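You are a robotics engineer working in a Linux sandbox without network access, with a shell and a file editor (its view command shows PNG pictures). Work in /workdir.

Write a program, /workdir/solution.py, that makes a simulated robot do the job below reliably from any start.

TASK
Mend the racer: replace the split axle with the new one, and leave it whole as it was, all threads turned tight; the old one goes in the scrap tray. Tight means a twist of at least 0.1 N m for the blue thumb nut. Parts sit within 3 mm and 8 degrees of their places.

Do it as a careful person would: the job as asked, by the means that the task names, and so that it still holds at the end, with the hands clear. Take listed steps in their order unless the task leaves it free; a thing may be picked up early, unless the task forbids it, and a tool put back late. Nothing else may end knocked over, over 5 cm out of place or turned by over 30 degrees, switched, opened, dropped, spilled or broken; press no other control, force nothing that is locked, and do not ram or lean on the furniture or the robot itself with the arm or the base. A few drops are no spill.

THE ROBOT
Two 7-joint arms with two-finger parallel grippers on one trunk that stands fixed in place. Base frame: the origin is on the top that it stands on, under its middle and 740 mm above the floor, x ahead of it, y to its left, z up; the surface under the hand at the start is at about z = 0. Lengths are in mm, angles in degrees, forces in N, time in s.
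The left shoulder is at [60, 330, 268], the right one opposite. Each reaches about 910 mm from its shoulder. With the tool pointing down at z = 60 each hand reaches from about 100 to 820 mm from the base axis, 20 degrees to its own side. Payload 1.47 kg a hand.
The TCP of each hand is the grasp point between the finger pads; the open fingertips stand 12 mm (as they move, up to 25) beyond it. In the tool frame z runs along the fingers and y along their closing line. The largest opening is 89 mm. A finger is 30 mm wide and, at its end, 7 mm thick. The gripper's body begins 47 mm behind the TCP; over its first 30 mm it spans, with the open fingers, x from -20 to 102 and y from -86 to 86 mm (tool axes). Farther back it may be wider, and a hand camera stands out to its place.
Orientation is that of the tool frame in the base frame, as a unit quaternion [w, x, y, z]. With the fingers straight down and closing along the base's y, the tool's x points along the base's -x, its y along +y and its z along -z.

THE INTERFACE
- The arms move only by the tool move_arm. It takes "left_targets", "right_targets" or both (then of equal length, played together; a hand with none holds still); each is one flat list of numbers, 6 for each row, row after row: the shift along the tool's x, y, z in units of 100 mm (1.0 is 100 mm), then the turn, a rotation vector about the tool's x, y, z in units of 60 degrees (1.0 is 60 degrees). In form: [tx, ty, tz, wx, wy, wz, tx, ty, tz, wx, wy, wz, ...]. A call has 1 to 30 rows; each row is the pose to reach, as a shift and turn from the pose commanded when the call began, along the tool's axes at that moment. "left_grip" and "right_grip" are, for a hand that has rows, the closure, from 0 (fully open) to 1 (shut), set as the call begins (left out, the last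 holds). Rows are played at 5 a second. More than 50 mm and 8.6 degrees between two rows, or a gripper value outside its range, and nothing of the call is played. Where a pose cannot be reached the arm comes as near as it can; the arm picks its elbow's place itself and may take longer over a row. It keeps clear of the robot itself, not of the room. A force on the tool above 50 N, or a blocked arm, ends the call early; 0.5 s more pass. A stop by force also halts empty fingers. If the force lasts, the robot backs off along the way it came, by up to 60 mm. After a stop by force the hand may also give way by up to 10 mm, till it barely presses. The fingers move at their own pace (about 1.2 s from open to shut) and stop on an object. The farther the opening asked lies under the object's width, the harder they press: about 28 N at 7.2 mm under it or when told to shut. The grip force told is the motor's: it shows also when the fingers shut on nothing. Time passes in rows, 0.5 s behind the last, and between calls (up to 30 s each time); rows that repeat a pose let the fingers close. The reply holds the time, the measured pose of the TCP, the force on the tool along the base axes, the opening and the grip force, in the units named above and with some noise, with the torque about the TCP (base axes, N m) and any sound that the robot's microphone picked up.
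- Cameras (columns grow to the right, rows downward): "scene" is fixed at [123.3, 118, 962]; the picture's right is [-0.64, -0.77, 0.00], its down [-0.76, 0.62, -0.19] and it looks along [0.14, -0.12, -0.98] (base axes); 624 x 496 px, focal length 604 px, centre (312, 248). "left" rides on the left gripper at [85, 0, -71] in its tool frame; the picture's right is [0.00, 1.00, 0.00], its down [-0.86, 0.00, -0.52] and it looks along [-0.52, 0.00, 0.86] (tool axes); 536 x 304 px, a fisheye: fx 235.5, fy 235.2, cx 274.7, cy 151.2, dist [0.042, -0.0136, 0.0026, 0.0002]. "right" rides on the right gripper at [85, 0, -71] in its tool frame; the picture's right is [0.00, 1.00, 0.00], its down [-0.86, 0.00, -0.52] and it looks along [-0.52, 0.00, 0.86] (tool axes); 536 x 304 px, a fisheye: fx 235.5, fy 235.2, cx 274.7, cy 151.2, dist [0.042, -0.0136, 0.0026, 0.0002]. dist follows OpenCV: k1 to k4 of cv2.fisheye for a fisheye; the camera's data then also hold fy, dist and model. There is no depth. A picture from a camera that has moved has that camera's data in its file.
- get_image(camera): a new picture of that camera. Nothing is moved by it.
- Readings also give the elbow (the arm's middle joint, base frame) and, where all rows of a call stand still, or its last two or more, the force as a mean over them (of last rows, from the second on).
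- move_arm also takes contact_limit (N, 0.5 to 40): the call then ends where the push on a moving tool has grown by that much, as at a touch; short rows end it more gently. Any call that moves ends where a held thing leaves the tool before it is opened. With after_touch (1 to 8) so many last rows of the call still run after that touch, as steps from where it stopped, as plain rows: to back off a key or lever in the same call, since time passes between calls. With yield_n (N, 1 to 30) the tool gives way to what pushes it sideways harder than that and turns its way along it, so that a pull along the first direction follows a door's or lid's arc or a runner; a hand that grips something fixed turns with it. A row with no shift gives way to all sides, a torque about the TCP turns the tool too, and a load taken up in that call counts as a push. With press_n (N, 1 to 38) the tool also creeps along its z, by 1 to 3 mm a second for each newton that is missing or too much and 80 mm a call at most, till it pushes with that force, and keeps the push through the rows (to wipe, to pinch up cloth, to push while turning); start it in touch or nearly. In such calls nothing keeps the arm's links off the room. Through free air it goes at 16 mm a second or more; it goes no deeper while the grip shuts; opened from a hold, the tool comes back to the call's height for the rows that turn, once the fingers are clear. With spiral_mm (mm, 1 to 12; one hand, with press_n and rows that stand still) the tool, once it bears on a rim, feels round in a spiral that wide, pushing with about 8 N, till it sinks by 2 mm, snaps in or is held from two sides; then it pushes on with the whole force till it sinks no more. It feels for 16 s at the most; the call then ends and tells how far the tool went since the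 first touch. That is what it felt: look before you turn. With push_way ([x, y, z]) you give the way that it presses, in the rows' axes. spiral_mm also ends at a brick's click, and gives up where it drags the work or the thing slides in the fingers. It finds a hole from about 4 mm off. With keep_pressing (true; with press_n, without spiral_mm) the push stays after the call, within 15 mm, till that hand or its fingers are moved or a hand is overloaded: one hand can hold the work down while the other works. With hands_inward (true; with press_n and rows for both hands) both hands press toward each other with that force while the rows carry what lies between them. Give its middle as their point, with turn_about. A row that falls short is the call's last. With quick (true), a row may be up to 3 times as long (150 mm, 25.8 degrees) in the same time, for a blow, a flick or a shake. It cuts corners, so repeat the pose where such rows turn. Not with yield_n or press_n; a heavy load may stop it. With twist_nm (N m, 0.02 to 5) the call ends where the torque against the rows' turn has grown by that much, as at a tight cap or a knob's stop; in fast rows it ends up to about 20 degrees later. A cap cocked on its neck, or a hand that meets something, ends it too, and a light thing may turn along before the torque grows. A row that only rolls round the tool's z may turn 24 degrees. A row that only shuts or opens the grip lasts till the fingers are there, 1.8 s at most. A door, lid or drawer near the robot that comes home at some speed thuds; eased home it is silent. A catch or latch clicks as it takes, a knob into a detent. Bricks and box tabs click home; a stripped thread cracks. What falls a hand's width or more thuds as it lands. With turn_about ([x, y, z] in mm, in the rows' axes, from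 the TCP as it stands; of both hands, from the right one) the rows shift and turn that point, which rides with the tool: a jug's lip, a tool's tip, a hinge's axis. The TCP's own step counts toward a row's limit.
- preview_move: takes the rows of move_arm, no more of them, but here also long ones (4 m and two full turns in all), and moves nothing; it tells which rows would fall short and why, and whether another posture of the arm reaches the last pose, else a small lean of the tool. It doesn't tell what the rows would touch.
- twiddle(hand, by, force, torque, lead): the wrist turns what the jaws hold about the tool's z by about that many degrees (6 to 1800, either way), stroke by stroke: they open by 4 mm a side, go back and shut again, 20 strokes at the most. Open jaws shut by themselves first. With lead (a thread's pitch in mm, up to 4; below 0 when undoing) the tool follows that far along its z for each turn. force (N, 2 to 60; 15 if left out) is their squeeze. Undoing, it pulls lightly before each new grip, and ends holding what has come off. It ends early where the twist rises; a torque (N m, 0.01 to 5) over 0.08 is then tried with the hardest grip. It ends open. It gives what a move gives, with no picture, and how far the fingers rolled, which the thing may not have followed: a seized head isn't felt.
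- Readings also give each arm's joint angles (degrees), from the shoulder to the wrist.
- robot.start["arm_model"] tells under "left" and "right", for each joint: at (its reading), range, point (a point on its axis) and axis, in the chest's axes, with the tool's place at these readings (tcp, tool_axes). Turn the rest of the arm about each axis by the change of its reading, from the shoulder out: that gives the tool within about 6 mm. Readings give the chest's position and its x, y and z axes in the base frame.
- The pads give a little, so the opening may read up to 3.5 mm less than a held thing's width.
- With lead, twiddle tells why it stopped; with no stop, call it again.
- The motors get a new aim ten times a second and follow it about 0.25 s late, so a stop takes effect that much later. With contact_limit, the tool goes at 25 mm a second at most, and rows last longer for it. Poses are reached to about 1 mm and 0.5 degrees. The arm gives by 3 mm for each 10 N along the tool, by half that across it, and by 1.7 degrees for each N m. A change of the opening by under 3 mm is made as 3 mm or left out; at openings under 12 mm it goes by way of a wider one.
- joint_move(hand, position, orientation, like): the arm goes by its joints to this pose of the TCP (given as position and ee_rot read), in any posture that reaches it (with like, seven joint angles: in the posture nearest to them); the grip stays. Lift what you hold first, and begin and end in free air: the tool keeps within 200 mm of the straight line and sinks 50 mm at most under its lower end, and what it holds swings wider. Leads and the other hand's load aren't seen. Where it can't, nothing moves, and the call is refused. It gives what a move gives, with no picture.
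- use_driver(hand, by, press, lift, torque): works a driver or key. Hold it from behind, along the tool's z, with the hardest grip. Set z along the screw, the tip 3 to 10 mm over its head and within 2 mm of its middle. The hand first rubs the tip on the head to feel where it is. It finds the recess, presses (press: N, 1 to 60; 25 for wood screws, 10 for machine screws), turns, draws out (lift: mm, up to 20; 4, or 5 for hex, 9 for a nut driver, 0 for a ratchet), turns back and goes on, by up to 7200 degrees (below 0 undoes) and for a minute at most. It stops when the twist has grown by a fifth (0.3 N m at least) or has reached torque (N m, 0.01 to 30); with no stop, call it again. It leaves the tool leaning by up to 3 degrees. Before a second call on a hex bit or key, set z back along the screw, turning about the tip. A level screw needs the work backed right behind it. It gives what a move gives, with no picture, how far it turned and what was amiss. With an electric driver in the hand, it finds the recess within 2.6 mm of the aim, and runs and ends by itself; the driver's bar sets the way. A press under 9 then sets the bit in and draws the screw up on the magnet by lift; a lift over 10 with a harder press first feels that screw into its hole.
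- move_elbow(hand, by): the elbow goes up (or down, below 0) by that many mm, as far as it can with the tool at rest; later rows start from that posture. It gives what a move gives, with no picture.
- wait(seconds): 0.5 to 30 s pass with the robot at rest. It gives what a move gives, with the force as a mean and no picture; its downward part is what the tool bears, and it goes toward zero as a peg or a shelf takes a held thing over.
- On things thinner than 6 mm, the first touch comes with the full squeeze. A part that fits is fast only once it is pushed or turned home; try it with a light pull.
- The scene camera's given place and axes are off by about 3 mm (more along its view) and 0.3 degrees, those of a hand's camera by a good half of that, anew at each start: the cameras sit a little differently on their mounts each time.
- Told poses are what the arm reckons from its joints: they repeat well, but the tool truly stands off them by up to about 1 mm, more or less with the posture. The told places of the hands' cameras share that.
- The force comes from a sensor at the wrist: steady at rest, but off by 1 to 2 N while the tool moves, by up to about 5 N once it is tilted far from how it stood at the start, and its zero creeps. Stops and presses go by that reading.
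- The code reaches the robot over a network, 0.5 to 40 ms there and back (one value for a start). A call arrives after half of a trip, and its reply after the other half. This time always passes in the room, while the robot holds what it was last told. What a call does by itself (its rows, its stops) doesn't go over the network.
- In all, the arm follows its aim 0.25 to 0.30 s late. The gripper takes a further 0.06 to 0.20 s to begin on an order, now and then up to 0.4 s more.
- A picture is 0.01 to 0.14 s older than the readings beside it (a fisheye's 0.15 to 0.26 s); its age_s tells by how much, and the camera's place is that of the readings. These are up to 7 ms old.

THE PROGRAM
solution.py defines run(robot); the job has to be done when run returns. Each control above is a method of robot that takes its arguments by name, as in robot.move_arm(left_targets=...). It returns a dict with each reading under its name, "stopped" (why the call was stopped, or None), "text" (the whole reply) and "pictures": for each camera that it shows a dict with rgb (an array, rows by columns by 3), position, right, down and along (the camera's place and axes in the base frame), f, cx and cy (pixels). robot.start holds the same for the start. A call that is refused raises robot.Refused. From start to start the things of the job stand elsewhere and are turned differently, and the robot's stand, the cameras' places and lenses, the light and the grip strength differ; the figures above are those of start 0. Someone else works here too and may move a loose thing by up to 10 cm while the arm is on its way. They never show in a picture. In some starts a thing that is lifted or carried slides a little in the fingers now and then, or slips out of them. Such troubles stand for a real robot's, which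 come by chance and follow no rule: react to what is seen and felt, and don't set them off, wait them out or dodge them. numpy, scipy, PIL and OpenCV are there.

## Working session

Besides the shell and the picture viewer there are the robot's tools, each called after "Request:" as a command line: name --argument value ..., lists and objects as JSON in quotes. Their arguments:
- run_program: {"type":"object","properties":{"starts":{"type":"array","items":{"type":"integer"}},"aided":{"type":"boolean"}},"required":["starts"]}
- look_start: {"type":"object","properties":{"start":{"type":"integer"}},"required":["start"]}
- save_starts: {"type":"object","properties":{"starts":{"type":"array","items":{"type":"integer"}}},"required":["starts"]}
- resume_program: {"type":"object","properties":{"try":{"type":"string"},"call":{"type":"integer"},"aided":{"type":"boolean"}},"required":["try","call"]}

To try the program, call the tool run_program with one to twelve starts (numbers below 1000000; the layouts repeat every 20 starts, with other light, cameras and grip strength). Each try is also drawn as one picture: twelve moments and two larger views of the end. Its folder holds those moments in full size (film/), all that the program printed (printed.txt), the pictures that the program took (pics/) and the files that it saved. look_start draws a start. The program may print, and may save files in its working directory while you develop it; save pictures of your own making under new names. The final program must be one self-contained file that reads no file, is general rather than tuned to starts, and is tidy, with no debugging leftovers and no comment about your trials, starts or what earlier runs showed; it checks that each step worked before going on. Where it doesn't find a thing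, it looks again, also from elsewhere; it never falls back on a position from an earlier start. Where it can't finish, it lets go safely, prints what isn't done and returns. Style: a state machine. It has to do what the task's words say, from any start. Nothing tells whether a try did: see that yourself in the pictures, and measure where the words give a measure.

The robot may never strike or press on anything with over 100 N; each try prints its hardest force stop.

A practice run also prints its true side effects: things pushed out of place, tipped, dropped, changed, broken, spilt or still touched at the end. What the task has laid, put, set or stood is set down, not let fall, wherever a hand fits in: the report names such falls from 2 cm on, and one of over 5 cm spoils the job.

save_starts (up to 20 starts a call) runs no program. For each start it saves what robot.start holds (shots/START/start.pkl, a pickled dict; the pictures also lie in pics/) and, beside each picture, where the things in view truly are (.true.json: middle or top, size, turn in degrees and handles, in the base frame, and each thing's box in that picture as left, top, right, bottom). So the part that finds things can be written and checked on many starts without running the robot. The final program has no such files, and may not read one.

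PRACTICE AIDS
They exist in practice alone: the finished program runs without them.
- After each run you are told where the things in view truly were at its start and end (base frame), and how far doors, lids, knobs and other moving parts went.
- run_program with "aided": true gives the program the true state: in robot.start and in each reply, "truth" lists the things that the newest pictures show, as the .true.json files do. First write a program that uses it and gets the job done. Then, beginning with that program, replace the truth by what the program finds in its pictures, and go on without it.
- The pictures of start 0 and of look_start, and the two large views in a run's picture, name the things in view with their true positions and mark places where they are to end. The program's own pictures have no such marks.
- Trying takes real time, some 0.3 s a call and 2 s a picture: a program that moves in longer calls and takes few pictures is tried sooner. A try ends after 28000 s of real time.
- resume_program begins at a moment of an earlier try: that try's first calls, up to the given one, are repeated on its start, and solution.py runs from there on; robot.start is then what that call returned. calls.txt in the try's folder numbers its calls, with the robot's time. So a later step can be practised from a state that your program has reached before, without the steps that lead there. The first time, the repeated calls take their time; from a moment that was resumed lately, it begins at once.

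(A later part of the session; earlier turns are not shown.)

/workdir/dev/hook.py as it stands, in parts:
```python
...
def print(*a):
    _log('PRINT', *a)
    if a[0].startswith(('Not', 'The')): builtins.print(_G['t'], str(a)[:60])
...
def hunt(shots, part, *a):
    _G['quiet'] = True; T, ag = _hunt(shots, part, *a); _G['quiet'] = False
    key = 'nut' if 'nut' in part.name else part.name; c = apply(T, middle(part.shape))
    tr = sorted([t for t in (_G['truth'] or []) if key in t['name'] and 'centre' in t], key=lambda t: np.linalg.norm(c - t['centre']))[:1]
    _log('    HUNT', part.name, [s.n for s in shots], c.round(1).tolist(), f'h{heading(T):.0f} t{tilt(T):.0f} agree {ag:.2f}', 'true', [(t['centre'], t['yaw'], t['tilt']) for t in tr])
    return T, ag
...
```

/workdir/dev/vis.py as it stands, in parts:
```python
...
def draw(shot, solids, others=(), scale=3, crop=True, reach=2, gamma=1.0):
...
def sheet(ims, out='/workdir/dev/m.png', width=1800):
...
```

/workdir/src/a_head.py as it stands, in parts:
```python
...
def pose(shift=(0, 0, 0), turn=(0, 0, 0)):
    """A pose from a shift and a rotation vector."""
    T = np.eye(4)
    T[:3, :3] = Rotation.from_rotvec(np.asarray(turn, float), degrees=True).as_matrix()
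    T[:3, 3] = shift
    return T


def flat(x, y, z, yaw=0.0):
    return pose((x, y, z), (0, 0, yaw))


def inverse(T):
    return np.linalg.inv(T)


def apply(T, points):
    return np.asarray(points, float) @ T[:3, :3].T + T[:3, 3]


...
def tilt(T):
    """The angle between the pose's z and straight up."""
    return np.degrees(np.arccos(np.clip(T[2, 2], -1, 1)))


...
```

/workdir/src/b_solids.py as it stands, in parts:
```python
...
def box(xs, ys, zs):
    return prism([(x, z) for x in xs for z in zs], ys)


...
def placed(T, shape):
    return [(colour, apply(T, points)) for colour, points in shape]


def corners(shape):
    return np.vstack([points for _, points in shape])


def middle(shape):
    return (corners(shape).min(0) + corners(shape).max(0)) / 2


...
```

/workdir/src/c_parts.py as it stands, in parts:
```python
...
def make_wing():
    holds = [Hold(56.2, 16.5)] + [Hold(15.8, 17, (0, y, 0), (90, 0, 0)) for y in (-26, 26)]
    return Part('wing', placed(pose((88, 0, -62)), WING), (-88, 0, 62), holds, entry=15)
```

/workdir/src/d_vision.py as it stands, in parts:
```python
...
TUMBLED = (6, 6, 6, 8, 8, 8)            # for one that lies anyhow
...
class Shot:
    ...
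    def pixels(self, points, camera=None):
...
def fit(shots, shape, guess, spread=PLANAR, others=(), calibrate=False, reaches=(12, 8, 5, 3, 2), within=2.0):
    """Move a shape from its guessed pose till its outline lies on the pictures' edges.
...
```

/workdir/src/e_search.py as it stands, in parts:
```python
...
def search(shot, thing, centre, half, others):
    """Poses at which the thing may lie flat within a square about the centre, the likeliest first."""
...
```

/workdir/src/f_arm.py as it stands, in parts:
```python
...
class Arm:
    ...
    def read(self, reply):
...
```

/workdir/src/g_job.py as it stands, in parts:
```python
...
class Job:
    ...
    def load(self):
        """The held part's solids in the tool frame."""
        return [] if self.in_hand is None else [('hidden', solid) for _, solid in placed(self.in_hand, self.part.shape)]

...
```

```bash
cd /workdir && python dev/lg.py 017_start42 535 557 new j | cut -c1-250; echo; python dev/lg.py 017_start49 380 396 body j | cut -c1-200;  python dev/lg.py 017_start49 425 436 body,split f | grep fit; python dev/lg.py 017_start49 556 574 body j | cut -c1-250; python - <<'E'
import json
for s in (0,1,3,7):
    for t in json.load(open(f'/workdir/shots/{s}/pics/000_scene.true.json')) if True else []:
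        pass
E
ls shots/0 shots/0/pics
```

```text
#322 537.1 9 [-198.9,67.1,-0.2,0.2,-0.1,41.8] {g0} -> [298.7,-419.6,114.2] F[-0.12,-0.41,-0.02] Mz 0 o88.9 J[108,54,-125,164,48,64,-107]
#323 SHOT 59 new(299,-420,26)y49t0
fit axle [59] at [300.2,-419.6,25.8,0,0,49] moved [0.5,-0.6,0,0,0,0] agree 0.98
fit axle [59] at [299.4,-419.6,25.8,0,0,139] moved [0,0,0,0,0,0] agree 0.00
fit axle [59] at [300,-419.9,25,0,0,49] moved [-0.4,0,-0.8,0,0,0] agree 0.99
preview 1 every row is in reach
EASY [300,-420,36] lean 0 z[0,0,-1] w75.4 room 5.6 wrist -107
#325 538.1 1 [0,0,0,0,0,0] {g0} -> [298.6,-419.6,114.2] F[-0.26,0.18,0.06] Mz 0 o88.9 J[108,54,-125,164,48,64,-107]
#326 539.5 4 [0.7,1.4,46.4,-0.2,-0.4,0]  -> [300.3,-419.1,67.8] F[0.05,0.03,-0.34] Mz 0 o88.9 J[105,46,-114,166,55,53,-108]
#327 541.5 7 [-0.4,0.3,32,-0.1,0.2,0.1] {c5} -> [300.2,-419.9,35.8] F[-0.1,0.3,0.2] Mz 0 o88.9 J[99,38,-105,167,60,43,-111]
#328 543.4 1 [0,0,0,0,0,0] {g0.23} -> [300.4,-420.1,36.8] F[-0.73,0.28,2.28] Mz 0 o72 J[100,38,-105,167,60,44,-110]
STATE lift new axle racer 543.4 # 328
#329 SHOT 60 new(300,-420,26)y49t1
fit held [60] at [300.3,-420.5,25.6,0,0.2,48.7] moved [-0.3,-0.2,-1.2,-0.1,0,0] agree 0.89
fit held [60] at [300.3,-420.5,25.6,0,0.2,48.7] moved [-0.3,-0.2,-1.2,-0.1,0,0] agree 0.89
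#330 545.2 6 [0,0,-6,0,0,0]  -> [300.4,-420,41.8] F[-0.26,0.21,-0.48] Mz 0 o72 J[101,40,-107,167,60,45,-110]
STATE seat new axle racer 545.2 # 330
#331 546.6 4 [-0.2,0,-51,0,0,0]  -> [300.1,-420,93.1] F[-0.1,0.1,-0.7] Mz 0 o72 J[107,51,-120,166,51,59,-107]
#332 551 18 [88.4,-170.6,-0.5,0.3,-0.1,138.5]  -> [229.8,-241.7,93.1] F[-0.5,0.2,-0.3] Mz 0 o72 J[152,96,-114,174,67,99,67]
#333 551.8 5 [-0.6,-0.6,33.6,0,0.2,0.2]  -> [229.9,-241.4,86.2] F[-0.1,0.8,-0.6] Mz 0 o72 J[152,96,-112,175,69,98,67] ["right hand out of reach,approached as far as the arm can: row 1 (row 1: the arm would meet the robot's body; s
PRINT seat: the arm fell short
STATE recover new axle racer 551.8 # 333
#334 553.3 wait 0  {'seconds': 1} -> [230,-241.4,86.4] F[-0.09,0.78,-0.49] Mz 0 o72 J[152,96,-112,175,69,98,67]
STATE lay_aside new axle racer 553.3 # 334
preview 3 right hand would fall short: row 1,2,3 (row 1: the arm would meet the robot's body; short by 74 mm and 0 degrees; another posture of the arm reaches the last pose)
preview 3 right hand would fall short: row 1,2,3 (row 1: the arm would meet the robot's body; short by 74 mm and 0 degrees; another posture of the arm reaches the last pose)
preview 3 right hand would fall short: row 1,2,3 (row 1: the arm would meet the robot's body; short by 74 mm and 0 degrees; another posture of the arm reaches the last pose)
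preview 3 right hand would fall short: row 1,2,3 (row 1: the arm would meet the robot's body; short by 74 mm and 0 degrees; another posture of the arm reaches the last pose)
preview 6 right hand would fall short: row 1,2,3,4,5,6 (row 1: the arm would meet the robot's body; short by 27 mm and 22 degrees; another posture of the arm reaches the last pose)
preview 6 right hand would fall short: row 1,2,3,4,5,6 (row 1: the arm would meet the robot's body; short by 27 mm and 22 degrees; another posture of the arm reaches the last pose)
preview 6 right hand would fall short: row 1,2,3,4,5,6 (row 1: the arm would meet the robot's body; short by 27 mm and 22 degrees; another posture of the arm reaches the last pose)
preview 6 right hand would fall short: row 1,2,3,4,5,6 (row 1: the arm would meet the robot's body; short by 27 mm and 22 degrees; another posture of the arm reaches the last pose)
EASY [251,-458,36] lean 0 z[0,0,-1] w75.4 room 10 wrist 6
#343 554.2 1 [0,0,-6.4,0,0,0]  -> [230.1,-241.5,92.6] F[0.2,0.3,-0.5] Mz 0 o72 J[152,97,-114,174,67,99,66]
#344 555.8 15 [216.7,-19.2,-1.1,-0.1,0.2,0.3]  -> [232.8,-272.4,92.4] F[-0.2,0.3,-0.5] Mz 0 o72 J[136,116,-111,174,72,118,52] ["right hand out of reach,approached as far as the arm can: row 3 (row 3: the arm would meet the robot's
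PRINT lay_aside: the arm fell short
STATE recover new axle racer 555.8 # 344

#223 382.1 16 [-0.3,-0.7,-0.2,0.2,0.1,-110] {g0} -> [314,-117.8,115] F[-0.12,0.17,-0.22] Mz 0 o88.8 J[36,-17,4,155,2,42,-97]
#224 SHOT 38 body(314,-119,61)y-90t90
HUNT body [36,37,38] [314.1,-118.3,61] h90 t90 agree 0.87 true [([314,-119,61],-90,90)]
preview 2 every row is in reach
EASY [308,-101,81] lean 2 z[0,-0.03,-1] w18 room 0 wrist -48
#226 389 1 [0,0,0,0,0,0] {g0.61} -> [314,-117.8,115] F[-0.04,0.11,-0.11] Mz 0 o34.8 J[36,-17,4,155,2,42,-96]
#227 389.7 1 [0,0.1,-10.7,0,0,0]  -> [313.9,-117.8,125.7] F[0,-0.1,0] Mz -0.01 o34.8 J[36,-18,4,154,2,44,-97]
#228 391.5 6 [16.8,7.9,0,1.3,-1.6,45.5]  -> [307.6,-100.8,125.3] F[-0.1,-0.2,0] Mz 0 o34.8 J[30,-16,13,151,4,46,-49]
#229 392.6 3 [0.9,0.1,12.8,-0.3,0.3,0.2]  -> [308.1,-100.4,113.1] F[-0.03,0.11,-0.15] Mz 0 o34.8 J[30,-14,14,152,4,43,-49]
#230 394.9 7 [0,-0.5,32.6,-0.1,-0.1,-0.3] {c5} -> [308.1,-101,82.2] F[1,0.2,0.9] Mz 0 o34.8 J[30,-9,14,154,2,36,-48] ["stopped in row 7 : touch
PRINT grasp: the fingers met something on their way to the body
STATE recover body board 394.9 # 230
#313 559.1 21 [-24.9,87.9,-0.1,0,-0.1,164.3] {g0} -> [329.7,-382.3,299.5] F[0,0.2,-0.2] Mz 0 o88.8 J[-94,-75,42,135,43,109,84]
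#314 560.8 6 [9.1,-14.8,0,0,0,31.3] {g0} -> [329.8,-399.8,299.7] F[-0.09,0.11,0.01] Mz 0 o88.4 J[-104,-79,42,134,46,113,108]
#315 SHOT 77 body(305,-119,62)y-91t65
#316 SHOT 78 body(305,-119,62)y-91t65
#317 565.4 16 [-1.8,399.8,-1.1,-0.1,-0.2,0.2] {g0} -> [331.2,0.4,300.8] F[-0.01,0.86,-0.11] Mz 0 o88.4 J[-91,-104,28,107,89,153,170]
#318 SHOT 79 body(305,-119,62)y-91t65
#319 SHOT 80 body(305,-119,62)y-91t65
#320 566.9 9 [2.8,199.6,1.6,0.2,0.1,-0.5] {g0} -> [331.3,21.5,300.7] F[0,0.1,-0.3] Mz -0.01 o88.4 J[-90,-103,29,104,92,152,175] ['right hand out of reach,approached as far as the arm can: row 1 (row 1: joint 7 at its end (1 is at 
PRINT recover: the arm fell short
STATE recover body board 566.9 # 320
#321 568.4 wait 0  {'seconds': 1} -> [331.3,21.4,300.5] F[-0.11,0.09,-0.22] Mz 0 o88.4 J[-90,-103,29,104,92,152,175]
#322 569.1 1 [0,0,0,0,0,0] {g0} -> [331.3,21.4,300.5] F[-0.12,0.07,-0.22] Mz 0 o88.4 J[-90,-103,29,104,92,152,175]
#323 570.3 3 [0,0,-30,0,0,0]  -> [331.8,21.5,331] F[0,0.2,-0.2] Mz -0.01 o88.4 J[-92,-98,27,99,91,153,175]
#324 571 1 [0,0,0,0,0,0]  -> [331.7,21.4,331] F[-0.03,0.13,-0.14] Mz -0.01 o88.4 J[-92,-98,27,99,91,153,175]
#325 572.6 9 [26.1,-141.1,120.3,0.1,0.3,-53.6] {g0} -> [315.1,-63.9,257.8] F[0.1,0.2,-0.1] Mz -0.01 o88.4 J[-95,-116,25,122,81,158,122] ["right hand out of reach,approached as far as the arm can: row 5 (row 5: the arm would meet t
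PRINT recover: the arm fell short
STATE recover body board 572.6 # 325
shots/0:
pics
start.pkl

shots/0/pics:
000_left.json
000_left.png
000_left.true.json
000_right.json
000_right.png
000_right.true.json
000_scene.json
000_scene.png
000_scene.true.json
```

```bash
cd /workdir && grep HUNT runs/017_start43/log.txt | grep wing | cut -c10-130; cat > dev/w5.py <<'E'
exec(open('/workdir/dev/vis.py').read())
import re
w = make_wing(); ims = []
for l in open('runs/017_start43/log.txt'):
    m = re.match(r'\s+HUNT wing (\[.*?\])', l)
    if not m: continue
    ns = eval(m[1]); S = [load(f'runs/017_start43/s{n:03d}.pkl') for n in ns]
    if S[0].tool[2, 3] > 150: continue
    t = [x for x in S[0].truth if 'wing' in x['name']][0]; c = np.array(t['centre'])
    T0, _ = hunt(S, w, c, 55, []); row = []
    for flip in (0, 180):
        C = pose(middle(w.shape))
        T, ag, _ = fit(S, w.shape, T0 @ C @ pose(turn=(flip, 0, 0)) @ inverse(C), TUMBLED, reaches=(8, 5, 3, 3, 2))
        cl = [fit(S, w.shape, T, TUMBLED, reaches=(2,), within=k)[1] for k in (0.3, 0.5, 1)]
        row.append(f'ag {ag:.2f} close {np.round(cl, 2)} low {corners(placed(T, w.shape))[:, 2].min():.1f} t{tilt(T):.0f}')
        if len(ims) < 6 and ns[0] > 30: ims += [draw(s, placed(T, w.shape), scale=3) for s in S]
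    print(ns[0], t['tilt'], ' | '.join(row))
sheet(ims)
E
python dev/w5.py; grep calibr -A0 runs/017_start43/log.txt | head -2; grep "fit racer" runs/017_start43/log.txt | sed -n 3p; python - <<'E'
import json
print([t for t in json.load(open('/workdir/shots/0/pics/000_scene.true.json')) if 'leaf' in str(t)] if isinstance(json.load(open('/workdir/shots/0/pics/000_scene.true.json')), list) else [t for v in json.load(open('/workdir/shots/0/pics/000_scene.true.json')).values() if isinstance(v, list) for t in v if 'leaf' in str(t)])
E
```

```text
wing [34, 35, 36] [284.4, -276.3, 17.3] h-81 t4 agree 0.91 true [([285.0, -276.0, 15.0], 99.0, 175)]
wing [37, 38, 39] [285.1, -276.1, 15.3] h-81 t176 agree 0.93 true [([285.0, -276.0, 15.0], 99.0, 175)]
wing [42, 43, 44] [285.2, -276.0, 18.3] h-81 t3 agree 0.85 true [([285.0, -276.0, 15.0], 99.0, 175)]
wing [45, 46, 47] [285.1, -276.4, 15.4] h-81 t176 agree 0.94 true [([285.0, -276.0, 15.0], 99.0, 175)]
wing [48, 49, 50] [236.4, -270.7, 19.2] h-83 t9 agree 0.93 true [([237.0, -271.0, 16.0], 98.0, 180)]
wing [51, 52, 53] [236.7, -271.1, 16.2] h-83 t179 agree 0.97 true [([237.0, -271.0, 16.0], 98.0, 180)]
wing [56, 57, 58] [236.5, -270.8, 19.8] h-83 t8 agree 0.90 true [([237.0, -271.0, 16.0], 98.0, 180)]
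wing [59, 60, 61] [236.8, -271.1, 16.3] h-83 t179 agree 0.97 true [([237.0, -271.0, 16.0], 98.0, 180)]
wing [62, 63, 64] [387.2, -213.0, 20.2] h-92 t8 agree 0.92 true [([387.0, -213.0, 16.0], 88.0, 180)]
wing [65, 66, 67] [386.6, -213.4, 16.1] h-92 t179 agree 0.96 true [([387.0, -213.0, 16.0], 88.0, 180)]
wing [70, 71, 72] [386.5, -213.3, 15.6] h-92 t179 agree 0.95 true [([387.0, -213.0, 16.0], 88.0, 180)]
wing [73, 74, 75] [386.6, -213.3, 16.1] h-92 t179 agree 0.97 true [([387.0, -213.0, 16.0], 88.0, 180)]
wing [76, 77, 78] [386.4, -210.1, 14.2] h-92 t171 agree 0.87 true [([386.0, -210.0, 14.0], 89.0, 168)]
wing [79, 80, 81] [385.8, -210.5, 14.0] h-91 t169 agree 0.98 true [([386.0, -210.0, 14.0], 89.0, 168)]
wing [84, 85, 86] [386.1, -210.5, 13.9] h-91 t169 agree 0.94 true [([386.0, -210.0, 14.0], 89.0, 168)]
wing [87, 88, 89] [385.8, -210.5, 14.1] h-91 t169 agree 0.98 true [([386.0, -210.0, 14.0], 89.0, 168)]
wing [90, 91, 92] [385.4, -211.9, 15.6] h-91 t178 agree 0.95 true [([385.0, -212.0, 16.0], 90.0, 180)]
wing [93, 94, 95] [385.5, -212.4, 16.3] h-91 t179 agree 0.98 true [([385.0, -212.0, 16.0], 90.0, 180)]
wing [98, 99, 100] [385.5, -212.2, 18.8] h-91 t8 agree 0.95 true [([385.0, -212.0, 16.0], 90.0, 180)]
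wing [101, 102, 103] [385.5, -212.6, 16.6] h-91 t179 agree 0.98 true [([385.0, -212.0, 16.0], 90.0, 180)]
wing [104, 105, 106] [385.2, -338.6, 33.8] h-90 t147 agree 0.98 true [([386.0, -338.0, 34.0], 90.0, 148)]
wing [107, 108, 109] [385.5, -338.7, 34.1] h-90 t148 agree 0.98 true [([386.0, -338.0, 34.0], 90.0, 148)]
wing [112, 113, 114] [385.3, -338.4, 32.4] h-90 t148 agree 0.97 true [([386.0, -338.0, 34.0], 90.0, 148)]
wing [115, 116, 117] [385.5, -338.6, 33.8] h-90 t148 agree 0.98 true [([386.0, -338.0, 34.0], 90.0, 148)]
wing [118, 119, 120] [385.2, -278.1, 14.8] h89 t2 agree 0.94 true [([385.0, -278.0, 16.0], -91.0, 0)]
wing [121, 122, 123] [385.0, -278.1, 15.9] h89 t0 agree 0.97 true [([385.0, -278.0, 16.0], -91.0, 0)]
wing [126, 127, 128] [384.9, -278.4, 14.8] h89 t1 agree 0.94 true [([385.0, -278.0, 16.0], -91.0, 0)]
wing [129, 130, 131] [384.9, -278.3, 16.0] h89 t0 agree 0.97 true [([385.0, -278.0, 16.0], -91.0, 0)]
37 175 ag 0.93 close [0.5  0.68 0.85] low 8.3 t176 | ag 0.90 close [0.29 0.49 0.77] low 9.2 t2
45 175 ag 0.94 close [0.35 0.54 0.8 ] low 8.5 t176 | ag 0.91 close [0.24 0.42 0.68] low 9.7 t2
51 180 ag 0.96 close [0.47 0.64 0.88] low 8.1 t179 | ag 0.93 close [0.26 0.46 0.78] low 7.2 t8
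59 180 ag 0.97 close [0.45 0.64 0.87] low 7.8 t179 | ag 0.91 close [0.31 0.46 0.71] low 6.9 t8
65 180 ag 0.96 close [0.64 0.77 0.92] low 7.8 t179 | ag 0.93 close [0.43 0.59 0.8 ] low 7.0 t8
73 180 ag 0.97 close [0.56 0.77 0.93] low 7.8 t179 | ag 0.94 close [0.4  0.58 0.8 ] low 7.0 t8
79 168 ag 0.98 close [0.47 0.71 0.94] low 8.0 t169 | ag 0.95 close [0.33 0.54 0.83] low 8.7 t4
87 168 ag 0.98 close [0.53 0.73 0.93] low 8.2 t169 | ag 0.95 close [0.34 0.53 0.81] low 8.9 t4
93 180 ag 0.98 close [0.5  0.75 0.92] low 8.3 t179 | ag 0.95 close [0.34 0.52 0.77] low 7.4 t7
101 180 ag 0.98 close [0.48 0.7  0.94] low 8.3 t179 | ag 0.95 close [0.35 0.54 0.8 ] low 7.5 t8
107 148 ag 0.98 close [0.49 0.69 0.92] low 8.9 t148 | ag 0.89 close [0.31 0.45 0.72] low 9.1 t39
115 148 ag 0.98 close [0.54 0.77 0.93] low 8.7 t148 | ag 0.89 close [0.27 0.42 0.68] low 8.9 t39
121 0 ag 0.97 close [0.56 0.75 0.87] low 8.3 t0 | ag 0.95 close [0.44 0.62 0.83] low 6.2 t174
129 0 ag 0.97 close [0.56 0.73 0.9 ] low 8.3 t0 | ag 0.97 close [0.43 0.58 0.85] low 6.2 t174
    fit racer [2, 3, 4, 5, 1] at [279.9, -130.2, 0.0, 0.0, 0.0, 89.7] moved [-1.0, -2.3, 0.0, 0.0, 0.0, -0.2] agree 0.92 [0.3, 0.4, 3.6, -0.1, -0.4, 0.1]
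[{'name': 'racer leaflet', 'centre': [601.0, -99.0, 133.0], 'size': [420.0, 193.0, 265.0], 'yaw': -95.0, 'tilt': 0, 'foot_top_z': [0.0, 265.0], 'box': [40, 0, 357, 169]}]
```

View /workdir/dev/m.png

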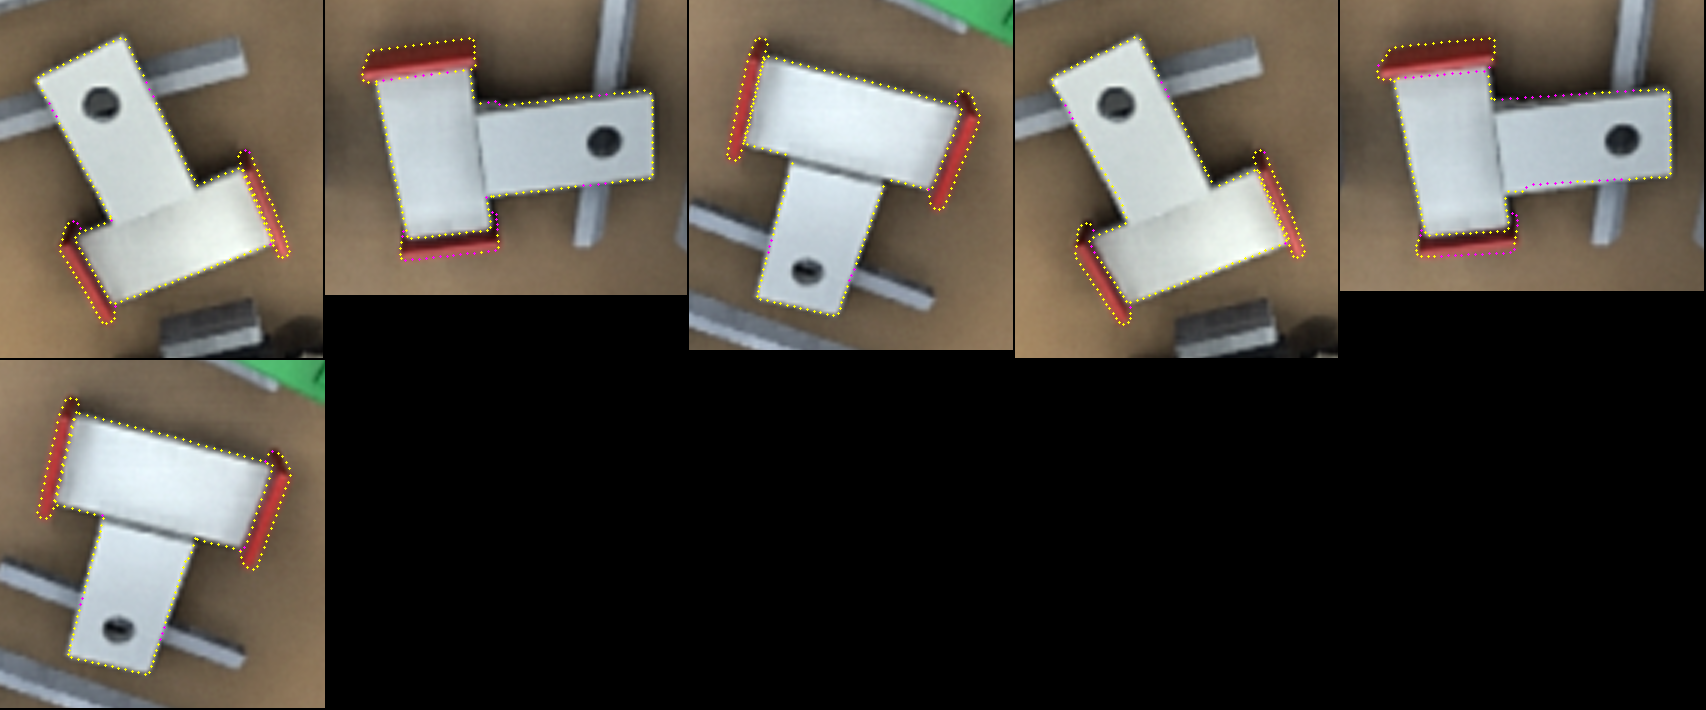

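```bash
cd /workdir && awk '/DROP wing/,/STATE grasp body/' runs/017_start43/log.txt | grep -E "EASY|short|STATE (lay|grasp)|touch|force on" | sed -e 's/the force on the tool.*//' -e 's/{.*} //' | cut -c1-170 | awk '!(/preview/ && seen[substr($0,1,45)]++)' | head -48; python - <<'E'
import re, glob, numpy as np
J = []
for f in glob.glob('/workdir/runs/016_start[1-3]*/log.txt'):
    for l in open(f):
        m = re.search(r' J(\[.*?\])', l)
        if m and int(l.split()[0][1:]) > 4: J.append(eval(m[1]))
J = np.array(J); print(np.percentile(J, [0, 1, 10, 50, 90, 99, 100], axis=0).round())
E
```

```text
STATE grasp wing board 406.0 # 240
    EASY [281.0, -254.0, 33.0] lean 3 z[0.01, -0.05, -1.0] w56.2 room 4.7 wrist -64
  #258 436.6 move_ 7 [-0.2, -0.0, 32.1, 0.1, 0.1, -0.1] -> [282.3, -253.5, 39.9] F[-0.1, 0.3, 1.0] Mz 0.0 o72.8 J[35, -23, -19, 175, -23, 28, -62] ["stopped in row 7 (rig
STATE grasp wing board 471.6 # 278
    preview 7 right hand would fall short: row 7 (row 7: joint 2, 4 at its end (1 is at the shoulder); short by 5.0 mm and 178.0 degrees; another posture of the arm reach
    EASY [234.0, -249.0, 32.0] lean 1 z[0.02, -0.01, -1.0] w56.2 room 7.5 wrist -58
STATE lay_aside wing board 512.2 # 305
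    EASY [385.0, -233.0, 66.0] lean 64 z[0.01, 0.9, -0.44] w56.2 room 10.0 wrist -28
  #312 521.0 move_ 19 [-16.7, -0.2, 8.8, 0.0, 0.2, -0.1] -> [385.6, -233.1, 67.2] F[0.8, -0.8, -1.3] Mz 0.1 o56.1 J[68, -98, -110, 148, -52, 54, -74] ["stopped in row 8 (
STATE grasp wing board 555.4 # 331
    EASY [387.0, -187.0, 35.0] lean 16 z[-0.0, -0.28, -0.96] w56.2 room 5.4 wrist -41
STATE lay_aside wing board 595.2 # 353
    EASY [385.0, -251.0, 72.0] lean 64 z[0.01, 0.9, -0.44] w56.2 room 10.0 wrist -60
  #360 604.0 move_ 20 [-17.0, 0.4, 8.7, 0.0, 0.0, -0.4] -> [384.9, -250.8, 72.3] F[0.7, -0.8, -1.8] Mz 0.09 o56.1 J[74, -73, -108, 150, -20, 43, -98] ["stopped in row 8 (
STATE grasp wing board 640.6 # 379
    EASY [386.0, -186.0, 35.0] lean 11 z[-0.0, -0.19, -0.98] w56.2 room 7.5 wrist -58
STATE lay_aside wing board 677.9 # 403
    EASY [385.0, -254.0, 72.0] lean 64 z[0.01, 0.9, -0.44] w56.2 room 10.0 wrist -59
  #410 686.9 move_ 20 [-17.0, 0.0, 8.9, 0.1, 0.1, -0.1] -> [385.0, -254.5, 72.7] F[1.1, -1.2, -1.3] Mz 0.11 o56.1 J[94, -31, -116, 148, 41, 52, -144] ["stopped in row 9 (
STATE grasp wing board 723.8 # 429
    EASY [386.0, -195.0, 36.0] lean 14 z[0.02, 0.24, -0.97] w56.2 room 7.4 wrist 90
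STATE lay_aside wing board 761.8 # 449
    EASY [385.0, -302.0, 38.0] lean 41 z[-0.01, -0.66, -0.75] w56.2 room 10.0 wrist 35
  #457 770.0 move_ 19 [-12.8, 0.5, 13.7, -0.3, -0.2, 0.1] -> [385.1, -302.0, 38.6] F[-1.2, 1.0, 1.5] Mz 0.13 o56.1 J[112, 63, -76, 145, 36, 50, 91] ["stopped in row 8 (ri
STATE grasp wing board 808.7 # 477
    EASY [386.0, -328.0, 37.0] lean 28 z[0.0, 0.46, -0.89] w56.2 room 1.1 wrist 50
STATE lay_aside wing board 849.2 # 499
    EASY [385.0, -303.0, 35.0] lean 52 z[-0.01, -0.79, -0.61] w56.2 room 4.3 wrist 24
  #506 859.3 move_ 19 [-14.9, 0.6, 11.7, -0.3, -0.3, 0.2] -> [384.4, -303.5, 35.0] F[-1.2, 0.8, 1.6] Mz 0.15 o56.1 J[109, 64, -70, 141, 22, 52, 105] ["stopped in row 10 (
STATE grasp wing board 899.2 # 526
    EASY [384.0, -300.0, 33.0] lean 0 z[0.0, 0.01, -1.0] w56.2 room 7.5 wrist 53
STATE lay_aside wing board 939.2 # 546
    EASY [385.0, -301.0, 32.0] lean 0 z[-0.0, 0.0, -1.0] w56.2 room 10.0 wrist 42
  #552 945.9 move_ 20 [-0.3, -0.0, 19.8, -0.1, -0.1, -0.0] -> [384.8, -301.0, 33.6] F[-0.3, 0.8, 0.4] Mz -0.01 o56.1 J[102, 78, -91, 151, 83, 80, 42] ["stopped in row 10 
    EASY [385.0, -301.0, 32.0] lean 0 z[-0.0, 0.0, -1.0] w56.2 room 7.5 wrist 43
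STATE grasp body board 962.8 # 563
[[ -68.  -98. -114.   66.  -79.   22. -158.]
 [ -16.  -77.  -88.  110.  -72.   23. -137.]
 [  15.  -52.  -53.  144.  -42.   30. -124.]
 [  47.  -26.    0.  163.   -1.   42.  -45.]
 [  83.    0.   34.  173.   23.   61.  114.]
 [ 142.   26.   51.  179.   34.   88.  134.]
 [ 176.   41.   59.  181.   51.  117.  173.]]
```

```bash
cd /workdir && cat > dev/r1.py <<'E'
exec(open('/workdir/dev/vis.py').read())
ims = []
for run, ns in (('017_start43', (62, 48)), ('016_start4', (10,)), ('017_start48', (3,))):
    for n in ns:
        s = load(f'runs/{run}/s{n:03d}.pkl'); R = s.d['things']['racer'][0]
        if R is None: R = flat(280, -30, 0, 90)
        rail = [('white', box((x - 2.5, x + 2.5), (-40, 20), (8, 15))) for x in (-174, -196)]
        im = cv2.resize(np.clip(s.rgb, 0, 255).astype(np.uint8), None, fx=4, fy=4, interpolation=cv2.INTER_CUBIC)
        for _, solid in placed(R, rail):
            cv2.polylines(im, [cv2.convexHull(((s.pixels(solid) + .5) * 4).round().astype(np.int32))], True, (255, 0, 255), 1)
        p = (s.pixels(apply(R, [(-185, -10, 10)]))[0] * 4).astype(int)
        ims.append(im[max(p[1] - 170, 0):p[1] + 170, max(p[0] - 190, 0):p[0] + 190])
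sheet([i for i in ims if i.size])
E
python dev/r1.py
```

```text
(no output)
```

View /workdir/dev/m.png

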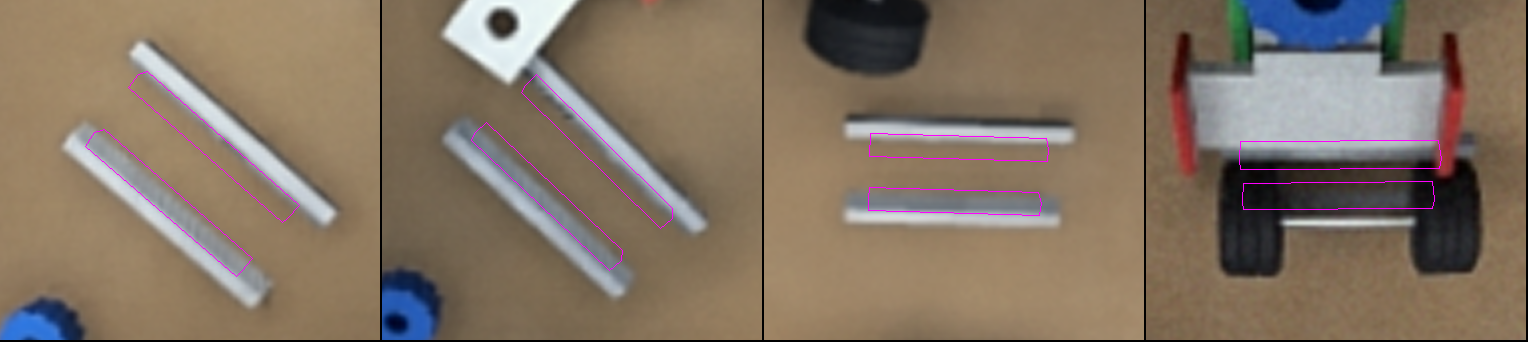

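```bash
cd /workdir && cat > dev/r2.py <<'E'
exec(open('/workdir/dev/vis.py').read())
ims = []
for f in ('runs/017_start43/s000.pkl', 'runs/017_start4/s000.pkl', 'runs/017_start43/s001.pkl'):
    s = load(f); t = [x for x in s.truth if 'leaflet' in x['name']][0]
    L = flat(*t['centre'][:2], 0, t['yaw'] + 90)
    im = np.clip(s.rgb, 0, 255).astype(np.uint8).copy()
    for top, col in ((96, (255, 0, 255)), (0, (0, 255, 255))):
        Q = np.array([(-96, -210, 0), (-96, 210, 0), (top, 210, 265), (top, -210, 265), (-96, -210, 0)], float)
        P = np.vstack([np.linspace(a, b, 20) for a, b in zip(Q, Q[1:])])
        cv2.polylines(im, [s.pixels(apply(L, P)).round().astype(np.int32)], False, col, 1)
    ims.append(im[:330])
sheet(ims)
E
python dev/r2.py
```

```text
Traceback (most recent call last):
  File "/workdir/dev/r2.py", line 4, in <module>
    s = load(f); t = [x for x in s.truth if 'leaflet' in x['name']][0]
                     ~~~~~~~~~~~~~~~~~~~~~~~~~~~~~~~~~~~~~~~~~~~~~~^^^
IndexError: list index out of range
```

View /workdir/dev/m.png

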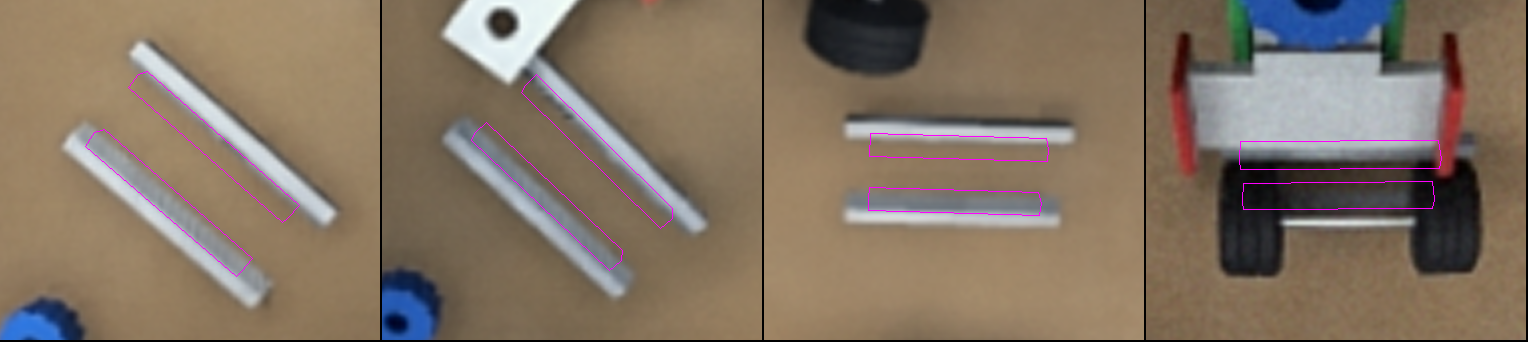

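```bash
cd /workdir && sed -i "s/t = \[x for x in s.truth if 'leaflet' in x\['name'\]\]\[0\]/t = dict(centre=(584, -75), yaw=-89) if '43' in f else dict(centre=(540, -62), yaw=-84)/" dev/r2.py && python dev/r2.py
```

```text
(no output)
```

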